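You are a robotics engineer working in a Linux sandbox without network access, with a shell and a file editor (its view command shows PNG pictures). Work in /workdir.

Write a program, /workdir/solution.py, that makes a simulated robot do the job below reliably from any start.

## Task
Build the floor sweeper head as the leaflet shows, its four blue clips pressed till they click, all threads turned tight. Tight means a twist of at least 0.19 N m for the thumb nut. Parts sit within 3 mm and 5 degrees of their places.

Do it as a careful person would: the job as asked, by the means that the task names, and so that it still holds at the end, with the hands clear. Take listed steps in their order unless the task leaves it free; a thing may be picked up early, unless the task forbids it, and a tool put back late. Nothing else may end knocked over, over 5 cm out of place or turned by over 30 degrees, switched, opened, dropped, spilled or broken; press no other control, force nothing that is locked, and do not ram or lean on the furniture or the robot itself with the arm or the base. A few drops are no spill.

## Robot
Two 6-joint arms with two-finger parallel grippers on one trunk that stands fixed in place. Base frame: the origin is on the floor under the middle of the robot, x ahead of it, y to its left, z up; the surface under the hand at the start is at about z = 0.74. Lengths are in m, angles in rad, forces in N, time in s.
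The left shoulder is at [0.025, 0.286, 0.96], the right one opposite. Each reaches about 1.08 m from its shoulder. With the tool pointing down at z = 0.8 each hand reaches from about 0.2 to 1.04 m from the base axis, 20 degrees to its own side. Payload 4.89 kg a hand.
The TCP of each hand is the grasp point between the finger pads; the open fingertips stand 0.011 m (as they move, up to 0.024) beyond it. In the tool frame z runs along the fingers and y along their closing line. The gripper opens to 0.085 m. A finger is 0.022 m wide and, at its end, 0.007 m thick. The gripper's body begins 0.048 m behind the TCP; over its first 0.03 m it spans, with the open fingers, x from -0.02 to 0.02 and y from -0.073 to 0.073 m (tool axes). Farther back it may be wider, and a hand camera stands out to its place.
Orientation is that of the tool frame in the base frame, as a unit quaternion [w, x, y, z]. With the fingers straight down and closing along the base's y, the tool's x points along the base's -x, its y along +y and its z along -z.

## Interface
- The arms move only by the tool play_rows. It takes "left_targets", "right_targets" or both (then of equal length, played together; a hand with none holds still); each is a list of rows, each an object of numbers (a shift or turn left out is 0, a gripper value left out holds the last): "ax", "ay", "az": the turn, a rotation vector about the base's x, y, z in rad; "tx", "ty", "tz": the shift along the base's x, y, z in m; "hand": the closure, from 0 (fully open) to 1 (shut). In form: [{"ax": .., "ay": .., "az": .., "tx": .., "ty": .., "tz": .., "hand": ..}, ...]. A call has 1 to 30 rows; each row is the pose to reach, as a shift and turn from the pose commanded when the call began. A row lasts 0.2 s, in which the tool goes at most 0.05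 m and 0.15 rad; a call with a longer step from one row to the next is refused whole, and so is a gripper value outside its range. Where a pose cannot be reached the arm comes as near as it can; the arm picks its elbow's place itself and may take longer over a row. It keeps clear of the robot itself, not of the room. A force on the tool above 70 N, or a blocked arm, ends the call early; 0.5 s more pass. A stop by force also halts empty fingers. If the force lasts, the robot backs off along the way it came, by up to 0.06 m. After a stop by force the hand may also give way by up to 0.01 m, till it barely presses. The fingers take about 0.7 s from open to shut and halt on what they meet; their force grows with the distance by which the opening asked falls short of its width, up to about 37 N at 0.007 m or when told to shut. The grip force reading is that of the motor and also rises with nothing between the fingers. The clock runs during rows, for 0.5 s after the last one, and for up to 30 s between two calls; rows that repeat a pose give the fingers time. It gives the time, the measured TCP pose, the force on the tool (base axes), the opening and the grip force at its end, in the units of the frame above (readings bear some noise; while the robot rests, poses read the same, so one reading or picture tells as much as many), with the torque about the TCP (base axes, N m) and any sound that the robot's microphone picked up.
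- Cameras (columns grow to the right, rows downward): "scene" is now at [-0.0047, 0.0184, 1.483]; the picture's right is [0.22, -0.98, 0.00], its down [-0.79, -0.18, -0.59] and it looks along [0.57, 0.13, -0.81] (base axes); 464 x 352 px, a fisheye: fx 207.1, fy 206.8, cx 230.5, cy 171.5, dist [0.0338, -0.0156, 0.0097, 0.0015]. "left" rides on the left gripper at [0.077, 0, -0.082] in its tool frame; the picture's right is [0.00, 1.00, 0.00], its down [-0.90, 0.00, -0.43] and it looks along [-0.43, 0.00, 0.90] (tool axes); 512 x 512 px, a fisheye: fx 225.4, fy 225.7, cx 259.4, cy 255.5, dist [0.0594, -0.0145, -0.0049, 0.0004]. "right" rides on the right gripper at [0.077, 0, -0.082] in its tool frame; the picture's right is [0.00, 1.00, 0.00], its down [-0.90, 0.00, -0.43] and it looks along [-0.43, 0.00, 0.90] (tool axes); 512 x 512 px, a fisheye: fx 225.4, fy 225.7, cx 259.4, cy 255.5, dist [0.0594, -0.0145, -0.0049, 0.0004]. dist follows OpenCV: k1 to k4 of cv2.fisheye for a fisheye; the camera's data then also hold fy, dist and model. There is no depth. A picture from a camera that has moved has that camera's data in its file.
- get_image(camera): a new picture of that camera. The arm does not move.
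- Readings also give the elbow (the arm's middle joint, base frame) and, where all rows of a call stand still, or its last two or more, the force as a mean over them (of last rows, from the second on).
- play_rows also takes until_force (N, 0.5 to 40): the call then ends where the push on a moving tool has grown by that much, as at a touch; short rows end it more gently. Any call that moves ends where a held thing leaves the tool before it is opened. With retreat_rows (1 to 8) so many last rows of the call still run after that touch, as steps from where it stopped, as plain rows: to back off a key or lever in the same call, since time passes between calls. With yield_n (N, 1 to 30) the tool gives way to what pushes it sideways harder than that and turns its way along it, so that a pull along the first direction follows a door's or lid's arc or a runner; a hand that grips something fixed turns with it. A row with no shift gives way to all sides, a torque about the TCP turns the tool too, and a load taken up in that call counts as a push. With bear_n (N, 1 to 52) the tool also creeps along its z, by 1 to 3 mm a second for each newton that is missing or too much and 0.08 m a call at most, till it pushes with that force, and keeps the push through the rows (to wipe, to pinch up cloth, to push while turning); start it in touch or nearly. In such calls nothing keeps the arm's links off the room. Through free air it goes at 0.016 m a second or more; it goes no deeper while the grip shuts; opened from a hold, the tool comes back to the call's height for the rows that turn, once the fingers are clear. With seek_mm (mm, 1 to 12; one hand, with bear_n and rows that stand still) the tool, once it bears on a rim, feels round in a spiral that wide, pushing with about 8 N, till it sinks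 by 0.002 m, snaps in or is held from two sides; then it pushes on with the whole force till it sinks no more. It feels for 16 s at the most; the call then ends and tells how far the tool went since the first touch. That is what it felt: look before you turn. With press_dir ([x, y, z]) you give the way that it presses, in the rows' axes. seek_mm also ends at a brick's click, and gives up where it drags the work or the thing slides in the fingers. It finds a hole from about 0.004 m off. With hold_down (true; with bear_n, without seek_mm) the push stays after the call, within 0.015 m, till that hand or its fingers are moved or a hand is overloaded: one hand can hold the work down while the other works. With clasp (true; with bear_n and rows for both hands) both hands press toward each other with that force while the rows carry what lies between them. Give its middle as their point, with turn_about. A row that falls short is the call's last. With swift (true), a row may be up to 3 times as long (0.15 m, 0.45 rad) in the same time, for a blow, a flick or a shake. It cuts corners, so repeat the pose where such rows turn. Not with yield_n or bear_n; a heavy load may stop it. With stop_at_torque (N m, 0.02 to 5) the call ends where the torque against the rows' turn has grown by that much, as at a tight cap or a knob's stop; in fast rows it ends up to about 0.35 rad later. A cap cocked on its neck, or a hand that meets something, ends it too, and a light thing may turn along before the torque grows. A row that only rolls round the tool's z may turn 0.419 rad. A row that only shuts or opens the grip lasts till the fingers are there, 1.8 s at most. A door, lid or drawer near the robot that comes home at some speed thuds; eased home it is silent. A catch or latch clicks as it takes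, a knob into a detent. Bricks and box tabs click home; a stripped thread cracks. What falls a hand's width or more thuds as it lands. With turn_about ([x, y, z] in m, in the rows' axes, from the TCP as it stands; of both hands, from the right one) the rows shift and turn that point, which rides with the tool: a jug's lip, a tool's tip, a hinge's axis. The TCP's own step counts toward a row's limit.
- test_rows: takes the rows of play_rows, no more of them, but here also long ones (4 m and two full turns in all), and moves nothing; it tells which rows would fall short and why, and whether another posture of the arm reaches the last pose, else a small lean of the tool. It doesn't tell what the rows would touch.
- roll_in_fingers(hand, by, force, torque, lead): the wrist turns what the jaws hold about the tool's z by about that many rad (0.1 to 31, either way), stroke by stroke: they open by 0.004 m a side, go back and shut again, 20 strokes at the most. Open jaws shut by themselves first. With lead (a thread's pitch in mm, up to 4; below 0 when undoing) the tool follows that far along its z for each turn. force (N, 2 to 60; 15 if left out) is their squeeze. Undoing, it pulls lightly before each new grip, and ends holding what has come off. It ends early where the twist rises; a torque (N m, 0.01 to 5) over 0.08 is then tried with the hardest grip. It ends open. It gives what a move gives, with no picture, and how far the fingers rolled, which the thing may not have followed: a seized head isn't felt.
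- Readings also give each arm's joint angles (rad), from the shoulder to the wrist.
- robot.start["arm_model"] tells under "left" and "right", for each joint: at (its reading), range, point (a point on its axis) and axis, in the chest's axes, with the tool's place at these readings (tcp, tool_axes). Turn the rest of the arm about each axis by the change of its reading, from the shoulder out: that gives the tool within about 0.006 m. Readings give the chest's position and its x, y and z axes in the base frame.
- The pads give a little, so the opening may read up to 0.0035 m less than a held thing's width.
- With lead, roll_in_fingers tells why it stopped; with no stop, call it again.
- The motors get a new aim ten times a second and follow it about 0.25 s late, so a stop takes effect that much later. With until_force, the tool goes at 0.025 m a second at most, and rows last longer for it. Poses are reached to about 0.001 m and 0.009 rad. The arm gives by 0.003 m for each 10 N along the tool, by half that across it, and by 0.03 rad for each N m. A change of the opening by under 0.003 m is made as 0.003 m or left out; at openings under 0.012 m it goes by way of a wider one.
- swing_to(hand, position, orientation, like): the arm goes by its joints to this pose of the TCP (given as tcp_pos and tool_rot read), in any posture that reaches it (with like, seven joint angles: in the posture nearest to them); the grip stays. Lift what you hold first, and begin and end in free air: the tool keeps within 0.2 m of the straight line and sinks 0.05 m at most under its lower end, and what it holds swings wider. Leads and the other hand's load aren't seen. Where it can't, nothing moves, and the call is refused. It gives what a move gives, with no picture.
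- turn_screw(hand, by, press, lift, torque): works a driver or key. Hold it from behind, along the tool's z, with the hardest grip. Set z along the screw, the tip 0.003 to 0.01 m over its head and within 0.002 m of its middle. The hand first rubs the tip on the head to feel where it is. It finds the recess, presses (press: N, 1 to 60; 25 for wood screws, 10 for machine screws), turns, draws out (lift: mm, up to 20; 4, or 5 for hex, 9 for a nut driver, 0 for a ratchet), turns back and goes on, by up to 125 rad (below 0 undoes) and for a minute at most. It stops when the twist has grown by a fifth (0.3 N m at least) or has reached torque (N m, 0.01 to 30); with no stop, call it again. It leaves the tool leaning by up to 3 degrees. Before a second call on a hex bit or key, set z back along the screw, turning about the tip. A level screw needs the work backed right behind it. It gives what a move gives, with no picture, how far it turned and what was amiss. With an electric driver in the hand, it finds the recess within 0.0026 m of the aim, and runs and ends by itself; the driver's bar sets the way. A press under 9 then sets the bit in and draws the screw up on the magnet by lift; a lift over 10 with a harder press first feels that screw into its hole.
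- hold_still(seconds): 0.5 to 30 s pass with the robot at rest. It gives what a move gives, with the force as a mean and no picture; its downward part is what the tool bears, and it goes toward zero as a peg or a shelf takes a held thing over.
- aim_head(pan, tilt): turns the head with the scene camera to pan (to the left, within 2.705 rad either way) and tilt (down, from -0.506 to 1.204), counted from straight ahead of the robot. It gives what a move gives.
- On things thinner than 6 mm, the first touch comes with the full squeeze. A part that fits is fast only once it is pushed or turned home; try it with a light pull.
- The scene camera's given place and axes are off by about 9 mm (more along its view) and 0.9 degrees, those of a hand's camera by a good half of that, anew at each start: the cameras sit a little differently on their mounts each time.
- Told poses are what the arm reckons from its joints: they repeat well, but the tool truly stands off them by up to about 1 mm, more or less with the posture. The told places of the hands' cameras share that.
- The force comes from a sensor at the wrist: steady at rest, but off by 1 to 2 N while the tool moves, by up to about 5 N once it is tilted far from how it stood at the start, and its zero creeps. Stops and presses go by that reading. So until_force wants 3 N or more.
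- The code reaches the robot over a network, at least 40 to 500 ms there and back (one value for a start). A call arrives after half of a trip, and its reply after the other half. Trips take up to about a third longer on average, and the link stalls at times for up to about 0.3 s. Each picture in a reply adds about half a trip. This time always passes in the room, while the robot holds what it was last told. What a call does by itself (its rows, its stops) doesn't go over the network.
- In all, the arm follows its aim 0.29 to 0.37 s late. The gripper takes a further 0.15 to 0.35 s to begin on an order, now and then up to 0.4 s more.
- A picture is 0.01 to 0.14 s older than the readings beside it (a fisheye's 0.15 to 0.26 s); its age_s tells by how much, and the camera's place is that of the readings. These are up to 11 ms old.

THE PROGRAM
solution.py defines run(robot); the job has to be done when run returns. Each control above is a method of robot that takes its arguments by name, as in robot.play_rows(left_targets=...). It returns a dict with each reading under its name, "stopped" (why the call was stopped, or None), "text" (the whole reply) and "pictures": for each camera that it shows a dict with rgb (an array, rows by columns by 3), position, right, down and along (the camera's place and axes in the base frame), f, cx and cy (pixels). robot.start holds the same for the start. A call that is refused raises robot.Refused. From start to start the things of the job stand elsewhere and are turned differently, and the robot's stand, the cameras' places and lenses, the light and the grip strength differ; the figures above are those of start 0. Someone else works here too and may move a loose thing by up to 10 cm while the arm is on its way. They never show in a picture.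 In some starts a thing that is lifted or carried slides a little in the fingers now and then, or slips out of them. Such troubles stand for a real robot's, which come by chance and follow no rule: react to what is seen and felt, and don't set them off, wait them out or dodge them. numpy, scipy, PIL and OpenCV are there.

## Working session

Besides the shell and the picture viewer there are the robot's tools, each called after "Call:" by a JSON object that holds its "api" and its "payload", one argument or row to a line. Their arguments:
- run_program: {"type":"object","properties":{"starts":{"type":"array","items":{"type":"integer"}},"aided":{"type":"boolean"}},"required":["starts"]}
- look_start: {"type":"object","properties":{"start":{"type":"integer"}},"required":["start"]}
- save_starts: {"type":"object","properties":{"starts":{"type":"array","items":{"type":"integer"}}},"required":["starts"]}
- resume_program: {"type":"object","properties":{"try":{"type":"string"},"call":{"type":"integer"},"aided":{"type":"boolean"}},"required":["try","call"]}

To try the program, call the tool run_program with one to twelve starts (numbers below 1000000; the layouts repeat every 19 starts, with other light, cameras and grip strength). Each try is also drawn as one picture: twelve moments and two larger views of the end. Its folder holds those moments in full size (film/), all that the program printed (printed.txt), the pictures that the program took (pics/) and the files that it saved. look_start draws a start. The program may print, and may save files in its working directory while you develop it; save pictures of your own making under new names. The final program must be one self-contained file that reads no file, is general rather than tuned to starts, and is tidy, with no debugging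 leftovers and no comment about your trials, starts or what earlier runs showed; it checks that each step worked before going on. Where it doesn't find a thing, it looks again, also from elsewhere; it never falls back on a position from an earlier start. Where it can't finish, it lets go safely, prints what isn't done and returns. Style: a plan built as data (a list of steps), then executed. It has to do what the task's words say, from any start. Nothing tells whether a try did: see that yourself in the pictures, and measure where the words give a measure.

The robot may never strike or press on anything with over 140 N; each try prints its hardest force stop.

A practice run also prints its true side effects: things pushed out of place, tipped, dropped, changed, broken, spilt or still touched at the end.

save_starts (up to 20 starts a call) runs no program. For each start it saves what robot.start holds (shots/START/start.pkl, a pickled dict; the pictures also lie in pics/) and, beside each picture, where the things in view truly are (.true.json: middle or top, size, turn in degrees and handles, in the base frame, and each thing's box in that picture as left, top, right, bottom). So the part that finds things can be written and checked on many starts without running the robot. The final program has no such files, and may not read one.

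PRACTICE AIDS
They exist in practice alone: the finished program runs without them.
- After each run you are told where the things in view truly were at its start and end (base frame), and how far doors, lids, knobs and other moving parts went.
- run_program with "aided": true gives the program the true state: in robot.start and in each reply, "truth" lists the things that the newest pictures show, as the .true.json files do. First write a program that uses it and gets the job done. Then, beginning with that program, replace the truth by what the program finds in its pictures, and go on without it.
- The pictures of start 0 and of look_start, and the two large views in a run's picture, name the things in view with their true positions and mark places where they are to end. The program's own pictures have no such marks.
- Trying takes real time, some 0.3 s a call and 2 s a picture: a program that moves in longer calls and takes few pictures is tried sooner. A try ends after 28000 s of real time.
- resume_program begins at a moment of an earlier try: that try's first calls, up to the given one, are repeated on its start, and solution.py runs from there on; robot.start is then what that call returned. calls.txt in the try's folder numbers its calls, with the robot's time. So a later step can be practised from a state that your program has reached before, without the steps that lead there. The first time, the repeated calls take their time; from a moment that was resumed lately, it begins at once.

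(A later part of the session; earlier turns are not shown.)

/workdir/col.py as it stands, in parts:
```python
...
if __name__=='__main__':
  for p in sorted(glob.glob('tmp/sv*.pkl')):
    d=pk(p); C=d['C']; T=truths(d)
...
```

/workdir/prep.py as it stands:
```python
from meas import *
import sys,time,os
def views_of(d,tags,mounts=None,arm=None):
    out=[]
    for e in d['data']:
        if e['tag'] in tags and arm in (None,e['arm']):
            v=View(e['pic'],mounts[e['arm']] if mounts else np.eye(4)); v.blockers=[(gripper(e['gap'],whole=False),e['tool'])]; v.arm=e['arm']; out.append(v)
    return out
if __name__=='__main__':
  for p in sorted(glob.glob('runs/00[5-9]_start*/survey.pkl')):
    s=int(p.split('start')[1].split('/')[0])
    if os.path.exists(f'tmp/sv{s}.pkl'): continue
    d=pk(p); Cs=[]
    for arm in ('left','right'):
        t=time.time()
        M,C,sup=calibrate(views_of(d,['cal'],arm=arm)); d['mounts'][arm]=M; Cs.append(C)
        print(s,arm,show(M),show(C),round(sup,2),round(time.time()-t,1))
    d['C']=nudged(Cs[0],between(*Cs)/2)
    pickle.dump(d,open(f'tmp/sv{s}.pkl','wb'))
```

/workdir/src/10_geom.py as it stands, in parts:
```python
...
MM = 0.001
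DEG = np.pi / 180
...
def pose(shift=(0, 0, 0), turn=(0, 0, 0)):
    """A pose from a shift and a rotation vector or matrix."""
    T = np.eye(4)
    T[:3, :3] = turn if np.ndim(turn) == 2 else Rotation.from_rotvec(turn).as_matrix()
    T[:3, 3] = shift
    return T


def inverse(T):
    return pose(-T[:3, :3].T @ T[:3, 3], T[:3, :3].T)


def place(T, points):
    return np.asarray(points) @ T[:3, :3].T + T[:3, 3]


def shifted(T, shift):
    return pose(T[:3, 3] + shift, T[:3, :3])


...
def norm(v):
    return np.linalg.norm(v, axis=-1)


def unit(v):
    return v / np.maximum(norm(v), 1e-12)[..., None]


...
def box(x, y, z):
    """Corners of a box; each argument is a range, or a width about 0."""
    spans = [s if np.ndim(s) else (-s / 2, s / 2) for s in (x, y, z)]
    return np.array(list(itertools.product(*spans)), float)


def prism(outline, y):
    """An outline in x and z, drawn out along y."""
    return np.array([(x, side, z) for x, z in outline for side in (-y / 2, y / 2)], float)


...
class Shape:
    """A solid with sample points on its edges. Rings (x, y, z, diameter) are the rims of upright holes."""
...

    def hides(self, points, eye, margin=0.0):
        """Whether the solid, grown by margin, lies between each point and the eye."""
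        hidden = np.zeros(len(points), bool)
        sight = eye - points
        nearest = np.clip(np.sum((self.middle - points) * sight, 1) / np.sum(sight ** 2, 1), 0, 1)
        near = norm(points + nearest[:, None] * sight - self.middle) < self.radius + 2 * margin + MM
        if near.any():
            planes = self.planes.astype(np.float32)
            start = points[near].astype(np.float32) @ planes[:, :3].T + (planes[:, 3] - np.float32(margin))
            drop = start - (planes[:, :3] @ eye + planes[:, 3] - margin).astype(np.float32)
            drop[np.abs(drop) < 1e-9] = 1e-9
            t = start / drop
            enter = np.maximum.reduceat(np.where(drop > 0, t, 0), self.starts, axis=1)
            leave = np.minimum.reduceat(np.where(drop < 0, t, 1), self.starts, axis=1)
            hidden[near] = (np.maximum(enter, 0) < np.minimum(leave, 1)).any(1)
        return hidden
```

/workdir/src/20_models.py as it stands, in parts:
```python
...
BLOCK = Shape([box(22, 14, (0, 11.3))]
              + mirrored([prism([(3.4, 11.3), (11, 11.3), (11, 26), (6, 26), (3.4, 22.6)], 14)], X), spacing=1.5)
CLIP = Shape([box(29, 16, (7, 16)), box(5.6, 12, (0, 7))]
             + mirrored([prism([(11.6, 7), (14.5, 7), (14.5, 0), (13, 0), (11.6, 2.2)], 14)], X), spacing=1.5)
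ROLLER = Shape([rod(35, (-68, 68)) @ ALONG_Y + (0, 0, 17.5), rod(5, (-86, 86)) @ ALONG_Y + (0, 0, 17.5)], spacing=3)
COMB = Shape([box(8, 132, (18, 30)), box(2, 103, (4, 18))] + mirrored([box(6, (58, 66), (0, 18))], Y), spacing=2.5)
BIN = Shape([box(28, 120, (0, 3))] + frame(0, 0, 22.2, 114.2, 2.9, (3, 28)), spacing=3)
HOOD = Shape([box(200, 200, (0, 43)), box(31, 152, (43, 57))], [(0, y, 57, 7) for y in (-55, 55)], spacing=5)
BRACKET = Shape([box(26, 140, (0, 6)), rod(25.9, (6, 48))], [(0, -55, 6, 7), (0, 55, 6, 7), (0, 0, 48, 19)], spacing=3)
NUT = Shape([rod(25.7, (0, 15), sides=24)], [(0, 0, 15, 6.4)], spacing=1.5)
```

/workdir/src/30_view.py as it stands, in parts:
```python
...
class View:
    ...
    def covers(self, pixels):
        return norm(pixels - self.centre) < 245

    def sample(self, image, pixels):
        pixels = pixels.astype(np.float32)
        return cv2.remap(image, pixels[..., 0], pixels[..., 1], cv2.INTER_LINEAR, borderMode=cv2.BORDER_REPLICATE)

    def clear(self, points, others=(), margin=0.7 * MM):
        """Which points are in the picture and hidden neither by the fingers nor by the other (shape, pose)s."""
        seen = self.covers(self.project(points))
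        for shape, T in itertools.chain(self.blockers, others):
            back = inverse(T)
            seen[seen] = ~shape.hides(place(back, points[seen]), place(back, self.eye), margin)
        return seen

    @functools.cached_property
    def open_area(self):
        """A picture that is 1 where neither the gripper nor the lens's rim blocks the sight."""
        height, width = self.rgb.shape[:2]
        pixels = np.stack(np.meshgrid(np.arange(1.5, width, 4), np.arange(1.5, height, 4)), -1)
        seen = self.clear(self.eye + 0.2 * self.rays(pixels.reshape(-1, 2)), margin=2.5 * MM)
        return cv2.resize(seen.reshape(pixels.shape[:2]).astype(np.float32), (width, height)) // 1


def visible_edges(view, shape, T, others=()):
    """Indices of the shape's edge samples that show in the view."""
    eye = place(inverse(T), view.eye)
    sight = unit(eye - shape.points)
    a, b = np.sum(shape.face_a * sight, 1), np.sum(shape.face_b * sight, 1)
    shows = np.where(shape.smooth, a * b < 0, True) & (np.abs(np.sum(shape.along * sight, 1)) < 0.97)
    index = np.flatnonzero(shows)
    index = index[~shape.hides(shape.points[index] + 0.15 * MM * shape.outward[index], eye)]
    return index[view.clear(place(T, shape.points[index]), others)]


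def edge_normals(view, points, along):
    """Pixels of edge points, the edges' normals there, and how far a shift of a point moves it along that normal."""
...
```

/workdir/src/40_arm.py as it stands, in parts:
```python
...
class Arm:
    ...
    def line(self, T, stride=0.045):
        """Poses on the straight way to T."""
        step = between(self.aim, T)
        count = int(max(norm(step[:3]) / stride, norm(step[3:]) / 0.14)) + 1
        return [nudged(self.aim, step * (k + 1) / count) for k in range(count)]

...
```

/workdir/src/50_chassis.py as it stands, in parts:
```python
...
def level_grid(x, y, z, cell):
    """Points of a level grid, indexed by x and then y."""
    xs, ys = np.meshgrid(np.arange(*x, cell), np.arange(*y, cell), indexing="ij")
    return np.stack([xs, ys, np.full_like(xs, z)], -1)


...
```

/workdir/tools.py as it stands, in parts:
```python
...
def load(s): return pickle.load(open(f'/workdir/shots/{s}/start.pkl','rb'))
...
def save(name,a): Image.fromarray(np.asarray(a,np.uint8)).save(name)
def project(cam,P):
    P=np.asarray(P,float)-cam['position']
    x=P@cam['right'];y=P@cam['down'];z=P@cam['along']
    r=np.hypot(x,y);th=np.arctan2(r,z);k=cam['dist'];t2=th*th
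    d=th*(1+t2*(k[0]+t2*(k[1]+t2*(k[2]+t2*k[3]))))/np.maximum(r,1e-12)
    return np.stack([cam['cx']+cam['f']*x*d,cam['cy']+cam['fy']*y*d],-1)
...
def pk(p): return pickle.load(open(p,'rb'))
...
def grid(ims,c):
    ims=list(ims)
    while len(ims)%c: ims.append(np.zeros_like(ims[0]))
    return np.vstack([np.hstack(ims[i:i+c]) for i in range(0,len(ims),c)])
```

View /workdir/tmp/a.png

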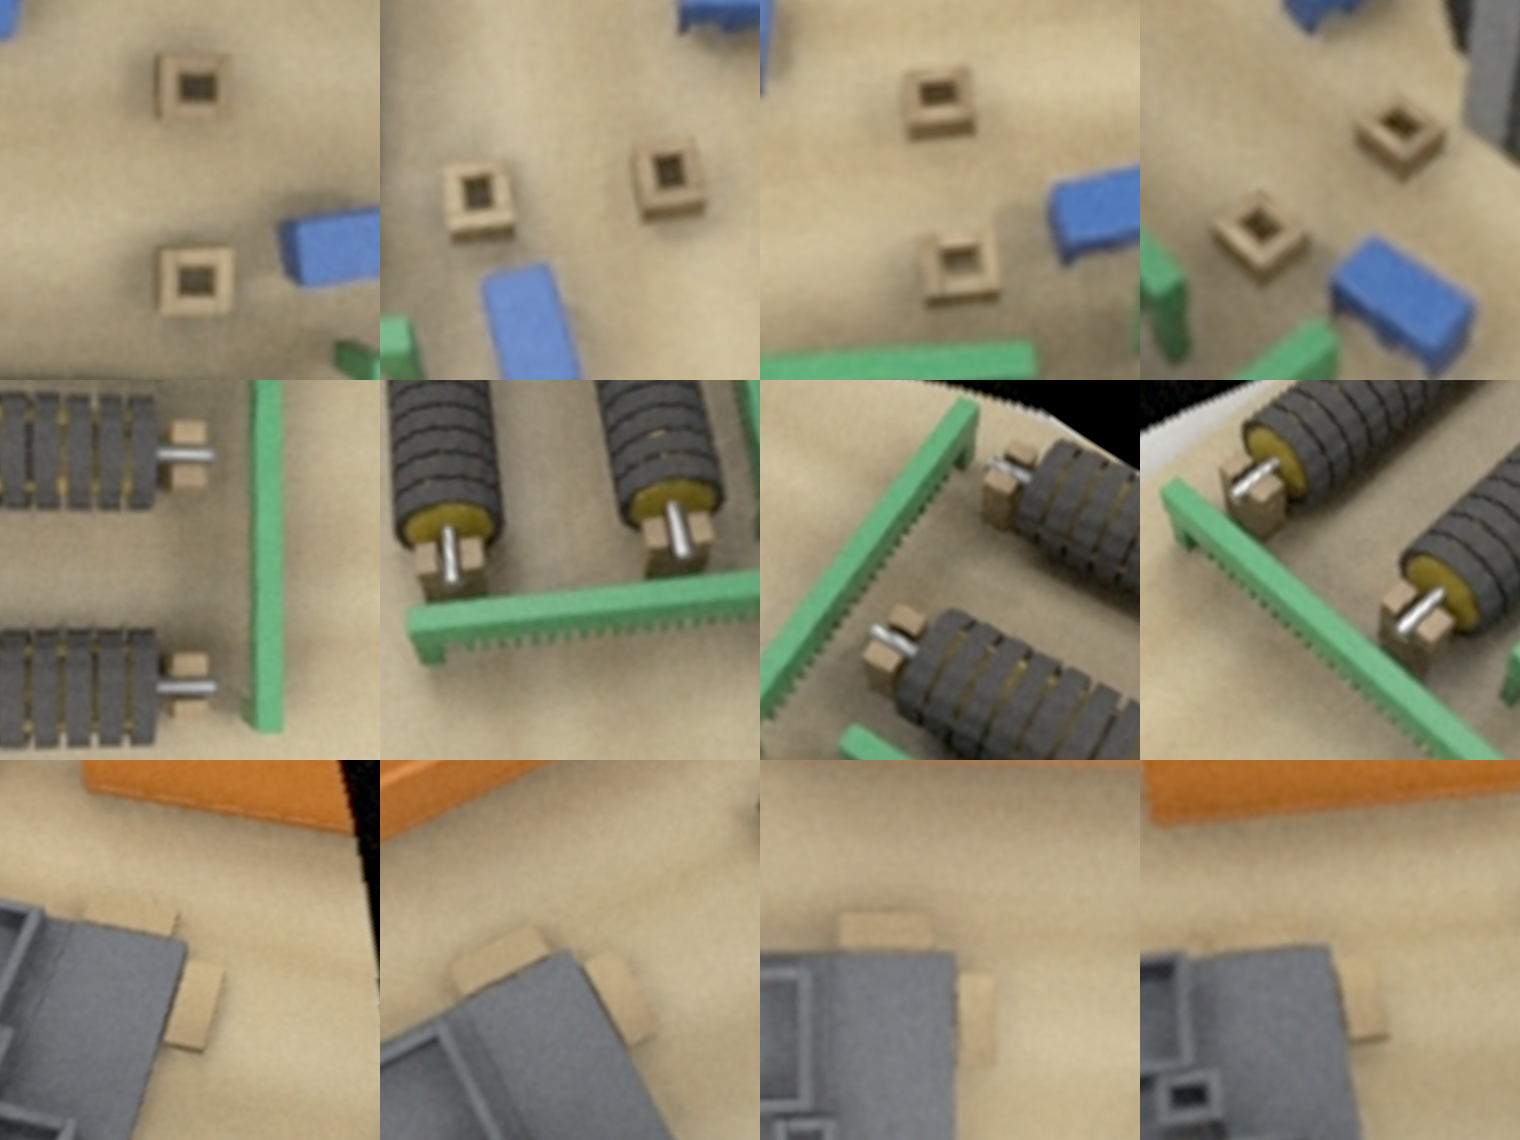

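```bash
cd /workdir && cat > v3.py <<'EOF'
from col import *
ims=[]
for p in sorted(glob.glob('tmp/sv*.pkl')):
    d=pk(p); C=d['C']
    V=views_of(d,['survey'],d['mounts'])
    G=place(C,level_grid((0.15,0.33),(-0.5,0.5),-0.01,0.0013))
    im=np.zeros(G.shape); best=np.full(G.shape[:2],9.)
    for v in V:
        px=v.project(G); ok=v.sample(v.open_area,px)>0.9; dist=np.where(ok,norm(G-v.eye),9)
        m=dist<best; im[m]=v.sample(v.rgb,px)[m]; best=np.minimum(best,dist)
    im=np.ascontiguousarray(im[::-1,::-1].astype(np.uint8))
    for x in (0.2,0.25,0.3): cv2.line(im,(0,int((0.33-x)/0.0013)),(2000,int((0.33-x)/0.0013)),(255,0,255),1)
    for y in (-0.2,0,0.2): cv2.line(im,(int((0.5-y)/0.0013),0),(int((0.5-y)/0.0013),300),(255,0,255),1)
    cv2.putText(im,p[6:-4],(5,20),0,0.7,(255,255,0),2)
    ims.append(im)
save('tmp/a.png',grid(ims,2))
EOF
python v3.py; python - <<'EOF'
import sys; sys.path.insert(0,'/workdir')
from tools import *
save('/workdir/tmp/b.png',grid([load(s)['pictures']['scene']['rgb'][:260] for s in (0,1,3,4,8,9,11,13,14)],3))
EOF
```

```text
(no output)
```

View /workdir/tmp/a.png

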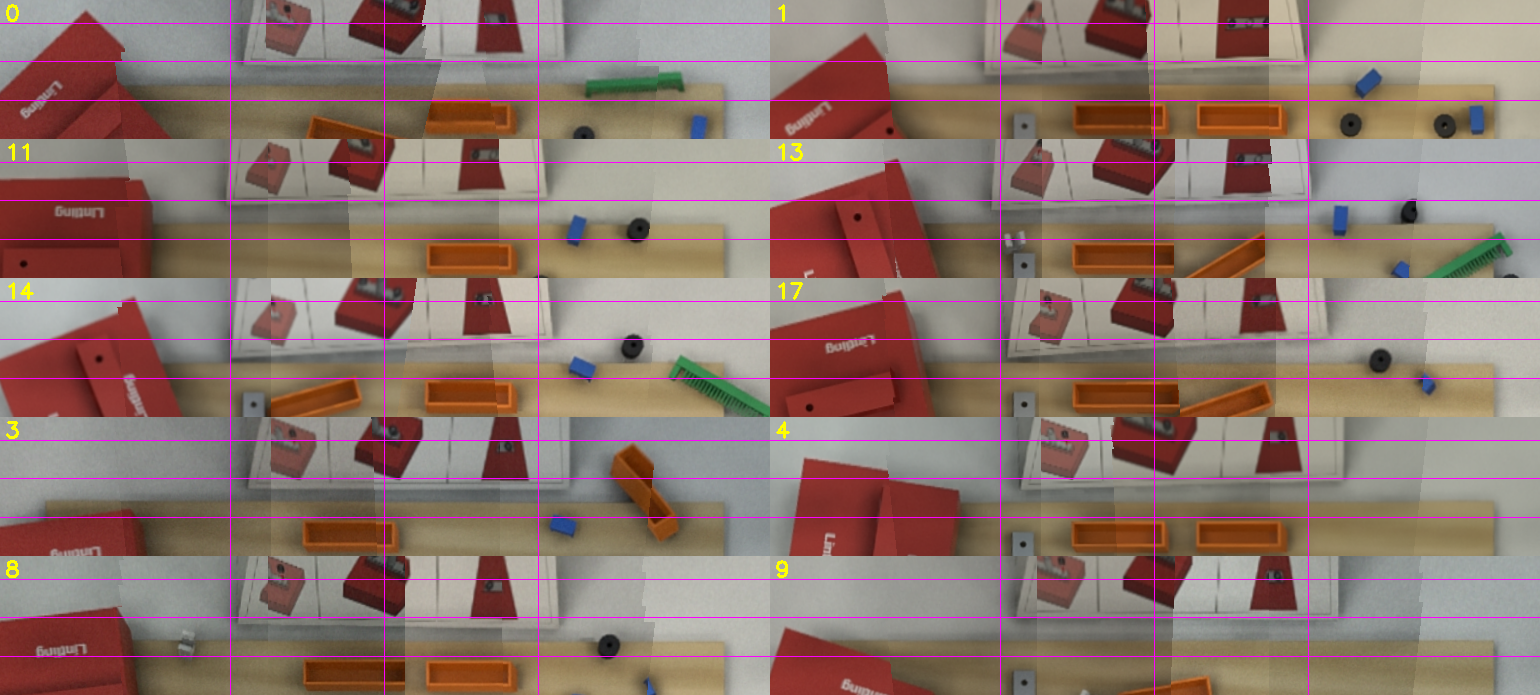

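View /workdir/tmp/b.png

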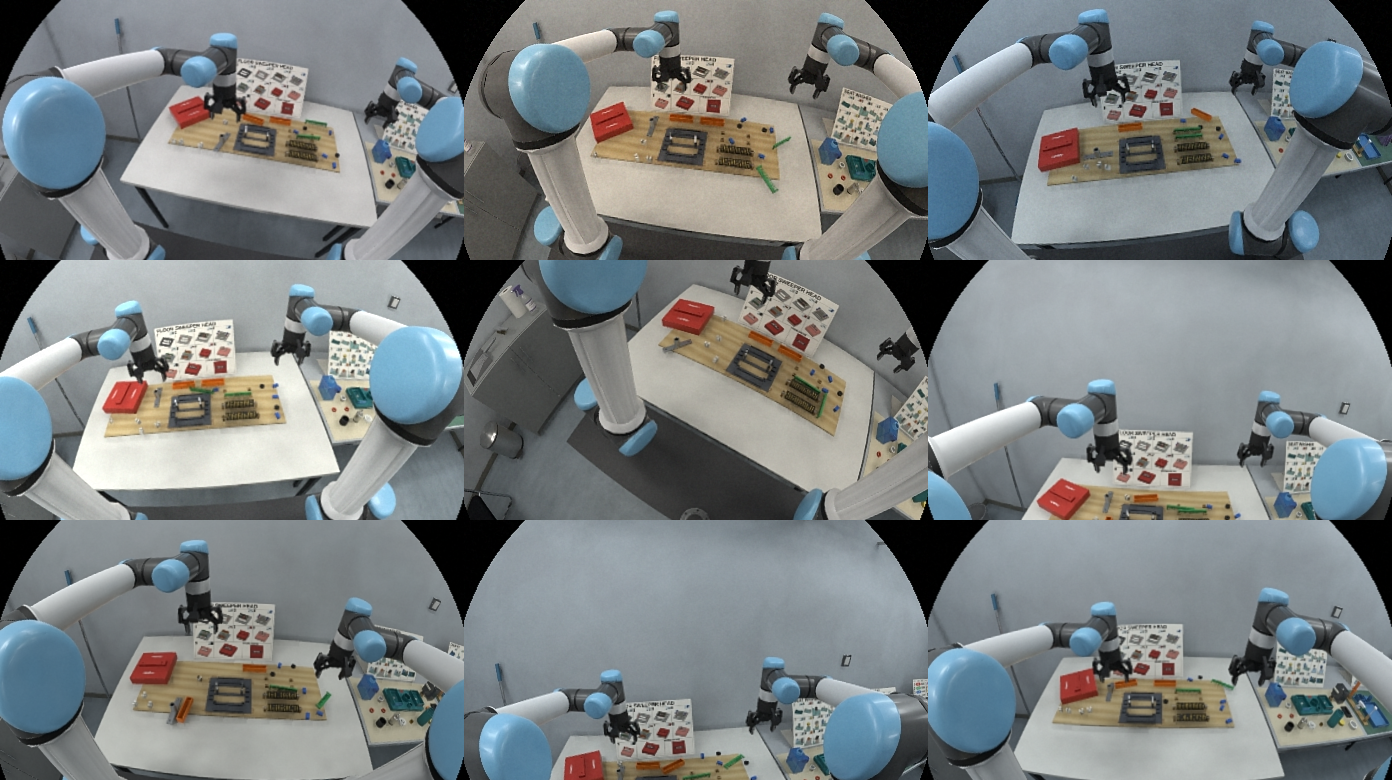

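```bash
cd /workdir && python - <<'EOF'
import re
s=open('src/10_geom.py').read()
i=s.index('    def hides(self')
s=s[:i]+'''    def cast(self, eye, rays, margin=0.0):
        """How far each unit ray from the eye goes before it meets the solid, grown by margin."""
        depth = np.full(len(rays), np.inf)
        ahead = np.maximum(rays @ (self.middle - eye), 0)
        near = np.sum((self.middle - eye) ** 2) - ahead ** 2 < (self.radius + 2 * margin + MM) ** 2
        if near.any():
            drop = rays[near].astype(np.float32) @ -self.planes[:, :3].T.astype(np.float32)
            drop[np.abs(drop) < 1e-9] = 1e-9
            t = (self.planes[:, :3] @ eye + self.planes[:, 3] - margin).astype(np.float32) / drop
            enter = np.maximum(np.maximum.reduceat(np.where(drop > 0, t, 0), self.starts, axis=1), 0)
            leave = np.minimum.reduceat(np.where(drop < 0, t, np.inf), self.starts, axis=1)
            depth[near] = np.where(enter < leave, enter, np.inf).min(1)
        return depth

    def hides(self, points, eye, margin=0.0):
        return self.cast(eye, unit(points - eye), margin) < norm(points - eye)
'''
open('src/10_geom.py','w').write(s)

s=open('src/30_view.py').read()
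i=s.index('    @functools.cached_property\n    def open_area'); j=s.index('def visible_edges')
s=s[:i]+'''    @functools.cached_property
    def coarse_rays(self):
        height, width = self.rgb.shape[:2]
        return self.rays(np.stack(np.meshgrid(np.arange(0.5, width, 2), np.arange(0.5, height, 2)), -1))

    def depth(self, solids, margin=0.0):
        """A picture of the distances to the nearest of these (shape, pose)s."""
        rays = self.coarse_rays.reshape(-1, 3)
        depth = np.full(len(rays), 9.0)
        for shape, T in solids:
            depth = np.minimum(depth, shape.cast(place(inverse(T), self.eye), rays @ T[:3, :3], margin))
        return depth.reshape(self.coarse_rays.shape[:2]).astype(np.float32).repeat(2, 0).repeat(2, 1)

    @functools.cached_property
    def open_area(self):
        """A picture that is 1 where neither the gripper nor the lens's rim blocks the sight."""
        inside = self.covers(np.indices(self.rgb.shape[:2]).transpose(1, 2, 0)[..., ::-1])
        return (inside & (self.depth(self.blockers, 2.5 * MM) > 1)).astype(np.float32)


'''+s[j:]
open('src/30_view.py','w').write(s)
EOF
cat >> src/20_models.py <<'EOF'

# The workplace, in the chassis's frame: the board with its holders, and the room that the leaflet's stand may take.
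TABLE_Z = -10 * MM
BOARD = Shape([box((-124, 218), (-441, 441), (-10, 0))], spacing=20)
HOLDERS = Shape([box(20, 10, (0, 27)) + (x, -235 + y, 0) for x in (-75, -5) for y in (-77, 77)]
                + [box(15, 17, (0, 8)) + (x, -235 + y, 0) for x in (60, 105) for y in (-62, 62)], spacing=4)
LEAFLET = Shape([prism([(226, -10), (420, -10), (420, 290), (350, 290)], 475) - (0, 17, 0)], spacing=15)

# Colours, relative to the white table.
WOOD, WHITE = (0.74, 0.61, 0.49), (1.0, 1.0, 1.0)
BLUE, GREEN, ORANGE, RED = (0.27, 0.46, 0.89), (0.36, 0.74, 0.46), (0.78, 0.38, 0.11), (0.82, 0.28, 0.25)
PALETTE = [WOOD, WHITE, BLUE, GREEN, ORANGE, RED]

UPRIGHT, ON_HEAD, ON_SIDE, ON_FACE = (0, 0, 0), (0, np.pi, 0), (0, np.pi / 2, 0), (np.pi / 2, 0, 0)


@dataclass(eq=False)
class Kind:
    """A kind of part: how it looks, and how it can lie."""
    name: str
    number: int
    shape: Shape
    colour: tuple
    brightness: tuple = (0.1, 2.0)
    rests: tuple = (UPRIGHT,)


BEARING_BLOCK = Kind("bearing block", 4, BLOCK, WHITE, (0.5, 2.0), (UPRIGHT, ON_HEAD, ON_SIDE, ON_FACE))
BRUSH_ROLLER = Kind("brush roller", 2, ROLLER, WHITE, (0.0, 0.38))
BEARING_CLIP = Kind("bearing clip", 4, CLIP, BLUE, rests=(UPRIGHT, ON_HEAD, ON_SIDE, ON_FACE))
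ROLLER_COMB = Kind("roller comb", 2, COMB, GREEN, rests=(UPRIGHT, ON_HEAD, ON_SIDE))
DUST_BOX = Kind("dust box", 2, BIN, ORANGE, rests=(UPRIGHT, ON_HEAD, ON_SIDE))
SWEEPER_HOOD = Kind("hood", 1, HOOD, RED)
POLE_BRACKET = Kind("pole bracket", 1, BRACKET, WHITE, (0.3, 2.0), (UPRIGHT, ON_SIDE))
THUMB_NUT = Kind("thumb nut", 2, NUT, WHITE, (0.0, 0.36), (UPRIGHT, ON_SIDE))
LARGEST_FIRST = [SWEEPER_HOOD, BRUSH_ROLLER, DUST_BOX, ROLLER_COMB, POLE_BRACKET, BEARING_CLIP, THUMB_NUT, BEARING_BLOCK]
EOF
cat > src/55_find.py <<'EOF'


# ---------------------------------------------------------------- finding loose parts

def table_white(views, chassis):
    """The colour that the table in front of the board has in these views."""
    points = place(chassis, level_grid((-0.2, -0.14), (-0.2, 0.2), TABLE_Z, 0.01).reshape(-1, 3))
    return np.median(np.vstack([view.sample(view.rgb, view.project(points)[None])[0][view.clear(points)]
                                for view in views]), 0) / WHITE_LEVEL


def paint(view, kind, chassis):
    """A picture that is 1 where the colour is the kind's, -1 where it is not, and 0 where it tells nothing."""
    rgb = cv2.GaussianBlur(view.rgb, (0, 0), 0.7) / WHITE_LEVEL
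    light = rgb.max(2)
    hue = (rgb @ unit(np.array(PALETTE)).T).argmax(2)
    hue[light < 0.1] = PALETTE.index(WHITE)
    match = (hue == PALETTE.index(kind.colour)) & (light >= kind.brightness[0]) & (light <= kind.brightness[1])
    evidence = np.where(match, 1.0, -1.0)
    if kind.colour == WHITE and kind.brightness[1] > 1:
        table = cv2.medianBlur(np.clip(light * 150, 0, 255).astype(np.uint8), 61) / 150
        on_board = cv2.erode((view.depth([(BOARD, chassis)]) < 1).astype(np.uint8), np.ones((5, 5))) > 0
        evidence[match & ~on_board & (light > 0.88 * table)] = 0
    return (evidence * view.open_area).astype(np.float32)


def occupancy(views, paints, depths, voxels):
    """For each voxel, how far the views that see it agree that it has the colour (-1 to 1)."""
    total, weights = 0.0, 0.3
    for view, painted, depth in zip(views, paints, depths):
        pixels, distance = view.project(voxels), norm(voxels - view.eye)
        weight = view.sample(view.open_area, pixels) * (distance < view.sample(depth, pixels)) * (0.25 / distance) ** 3
        total, weights = total + weight * view.sample(painted, pixels), weights + weight
    return total / weights


@functools.lru_cache(maxsize=None)
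def probes(kind, rest):
    """The pose that rests the kind on z = 0 round its middle, points inside it, and points just beside it."""
    shape, turn = kind.shape, pose(turn=rest)
    middle = place(turn, shape.middle)
    T = shifted(turn, -np.r_[middle[:2], place(turn, shape.corners)[:, 2].min()])
    cloud = np.random.default_rng(0).uniform(shape.low - 8 * MM, shape.high + 8 * MM, (20000, 3))
    distance, cloud = shape.distance(cloud), place(T, cloud)
    height = place(T, shape.corners)[:, 2].max()
    beside = (distance > 3 * MM) & (distance < 8 * MM) & (cloud[:, 2] > 0) & (cloud[:, 2] < height + 6 * MM)
    return T, cloud[distance < 0][:90], cloud[beside][:110]


def pose_guesses(kind, grid, filled, cell, levels):
    """(score, rest, pose) of the best-filled placements on the voxel grid, the best first."""
    margin = int((kind.shape.radius + 12 * MM) / cell) + 1
    padded = np.pad(filled, ((margin, margin), (margin, margin), (0, 2 * margin)), constant_values=-0.5)
    strides = np.array(padded.strides) // padded.itemsize
    spots = np.argwhere(ndimage.maximum_filter(filled.max(2), 3) > 0.3)
    guesses = []
    step = min(15 * DEG, 1.5 * cell / kind.shape.radius)
    for rest, level in itertools.product(kind.rests if len(spots) else (), levels):
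        T, inside, beside = probes(kind, rest)
        origins = (spots + margin) @ strides[:2]
        sweep = np.pi if rest in (UPRIGHT, ON_HEAD) else 2 * np.pi
        for yaw in np.arange(0, sweep, step):
            turn = pose(Z * (level - grid[0, 0, 0, 2]), Z * yaw)
            inner, outer = (np.round(place(turn, p) / cell).astype(int).clip((-margin, -margin, 0)) @ strides for p in (inside, beside))
            fill = padded.ravel()[origins[:, None] + inner].mean(1)
            good = np.flatnonzero(fill > 0.15)
            scores = fill[good] - 0.7 * padded.ravel()[origins[good, None] + outer].mean(1)
            guesses += [(scores[i], rest, spots[good[i]], yaw, level) for i in np.argsort(-scores)[:40]]
    return sorted(guesses, key=lambda guess: -guess[0])
EOF
sed -i 's/^PALETTE = .*/&\nWHITE_LEVEL = 180.0/' src/20_models.py
cat > v4.py <<'EOF'
from col import *
def prepared(s,tags=('survey',)):
    d=pk(f'tmp/sv{s}.pkl'); C=d['C']; V=[]
    for arm in ('left','right'):
        w=table_white(views_of(d,['cal'],d['mounts'],arm),C)
        for v in views_of(d,tags,d['mounts'],arm): v.rgb=(v.rgb/w).astype(np.float32); V.append(v)
    return d,C,V
if __name__=='__main__':
    d,C,V=prepared(int(sys.argv[1]))
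    ims=[]
    for k in (4,5,7,10):
        v=V[k]; ims.append(np.clip(v.rgb,0,255).astype(np.uint8)[:400])
        t=time.time()
        ims.append(np.stack([paint(v,K,C)*127+128 for K in (BEARING_BLOCK,BRUSH_ROLLER,POLE_BRACKET)],-1).astype(np.uint8)[:400])
        ims.append(np.stack([np.maximum(paint(v,DUST_BOX,C),paint(v,SWEEPER_HOOD,C)-0.6)*127+128,paint(v,ROLLER_COMB,C)*127+128,paint(v,BEARING_CLIP,C)*127+128],-1).astype(np.uint8)[:400])
        print(time.time()-t)
    save('tmp/a.png',grid(ims,3))
EOF
python v4.py 13
```

```text
0.49456262588500977
0.4023592472076416
0.4085822105407715
0.3977322578430176
```

View /workdir/tmp/a.png

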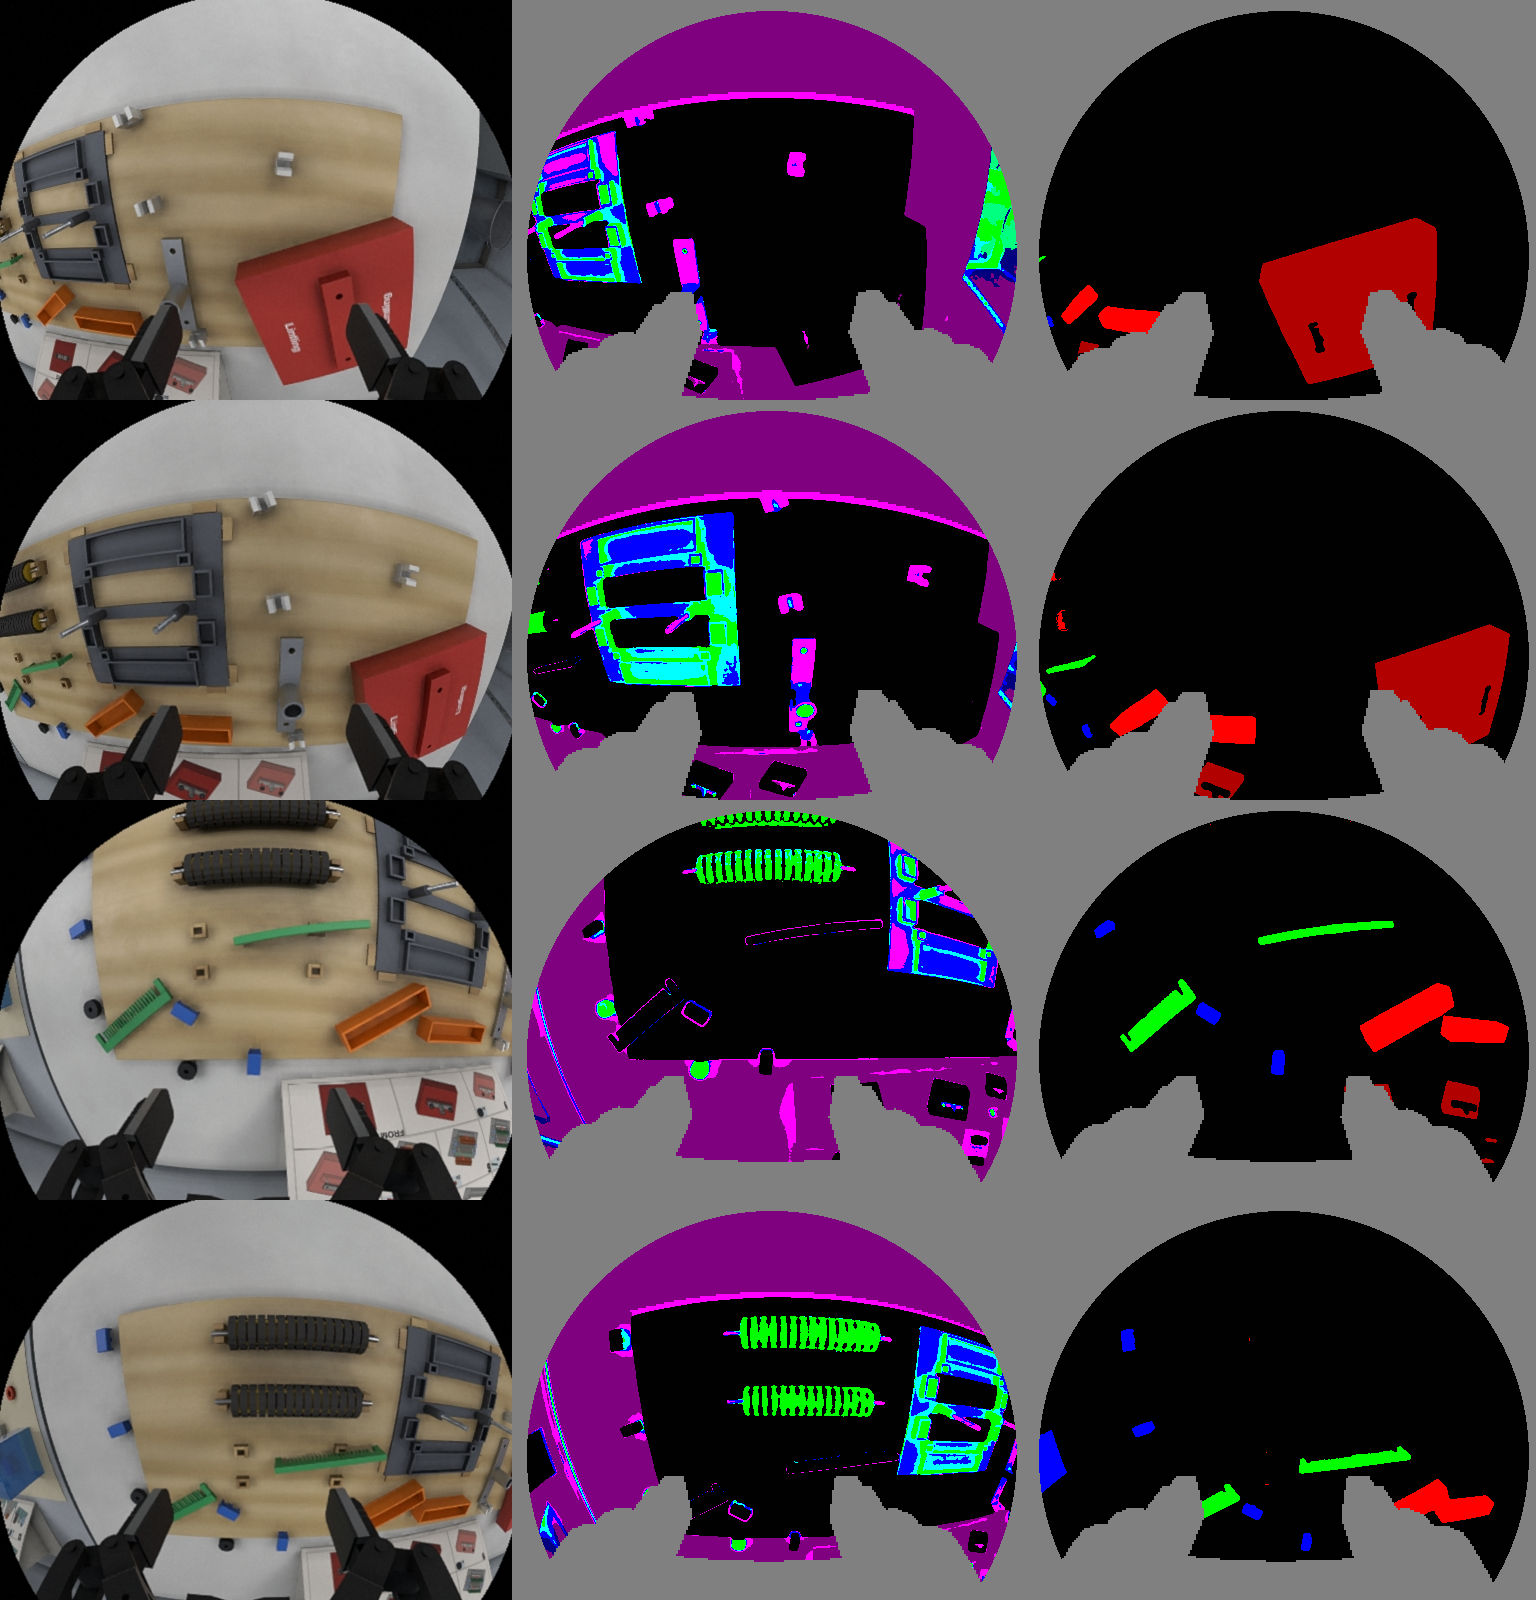

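```bash
cd /workdir && cat > v5.py <<'EOF'
from v4 import *
for s in (0,1,3,4,8,9,11,13,14,17):
    d,C,V=prepared(s)
    out=[]
    for name,org,al,out_dir in (('front',(-0.12,0,0),Y,-X),('back',(0.218,0,0),Y,X),('left',(0.05,0.441,0),X,Y),('right',(0.05,-0.441,0),X,-Y)):
        L=0.43 if al is Y else 0.16
        a=np.arange(-L,L,0.005); b=np.arange(-0.02,0.02,0.0005)
        P=place(C,np.array(org)+a[:,None,None]*al+b[None,:,None]*out_dir); es=[]
        for v in V:
            if (v.eye-place(C,org))@out_dir>-0.02: 
                P2=P-Z*0.01
            else: P2=P
            px=v.project(P2); im=v.sample(v.rgb,px); ok=(v.sample(v.open_area,px).min(1)>0.9)&(norm(P2[:,0]-v.eye)<0.36)
            q=im[...,2]/(im[...,0]+1); good=ok&(q[:,0]<0.75)&(q[:,0]>0.55)&(q[:,-1]>0.9)&(q[:,-1]<1.1)
            es+=list(b[0]+0.0005*(q[good]<0.83).sum(1))
        out.append((name,round((np.median(es)+np.array(org)@out_dir)*1000,1) if es else None,len(es)))
    print(s,out)
EOF
python v5.py
```

```text
0 [('front', 115.0, 303), ('back', 214.5, 317), ('left', 440.5, 67), ('right', 440.5, 172)]
1 [('front', 115.5, 313), ('back', 215.5, 391), ('left', 440.3, 44), ('right', 441.0, 160)]
3 [('front', 114.5, 319), ('back', 215.5, 463), ('left', 440.8, 44), ('right', 440.5, 185)]
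4 [('front', 115.5, 337), ('back', 215.0, 450), ('left', 440.5, 78), ('right', 440.0, 166)]
8 [('front', 115.5, 314), ('back', 215.0, 407), ('left', 440.3, 74), ('right', 440.5, 177)]
9 [('front', 115.0, 318), ('back', 215.0, 465), ('left', 440.5, 42), ('right', 440.5, 157)]
11 [('front', 115.0, 234), ('back', 215.0, 399), ('left', 440.5, 96), ('right', 440.5, 146)]
13 [('front', 115.0, 338), ('back', 215.0, 399), ('left', 440.5, 75), ('right', 440.0, 148)]
14 [('front', 115.0, 320), ('back', 215.5, 301), ('left', 439.0, 67), ('right', 440.0, 139)]
17 [('front', 115.5, 333), ('back', 215.5, 427), ('left', 440.5, 88), ('right', 440.5, 171)]
```

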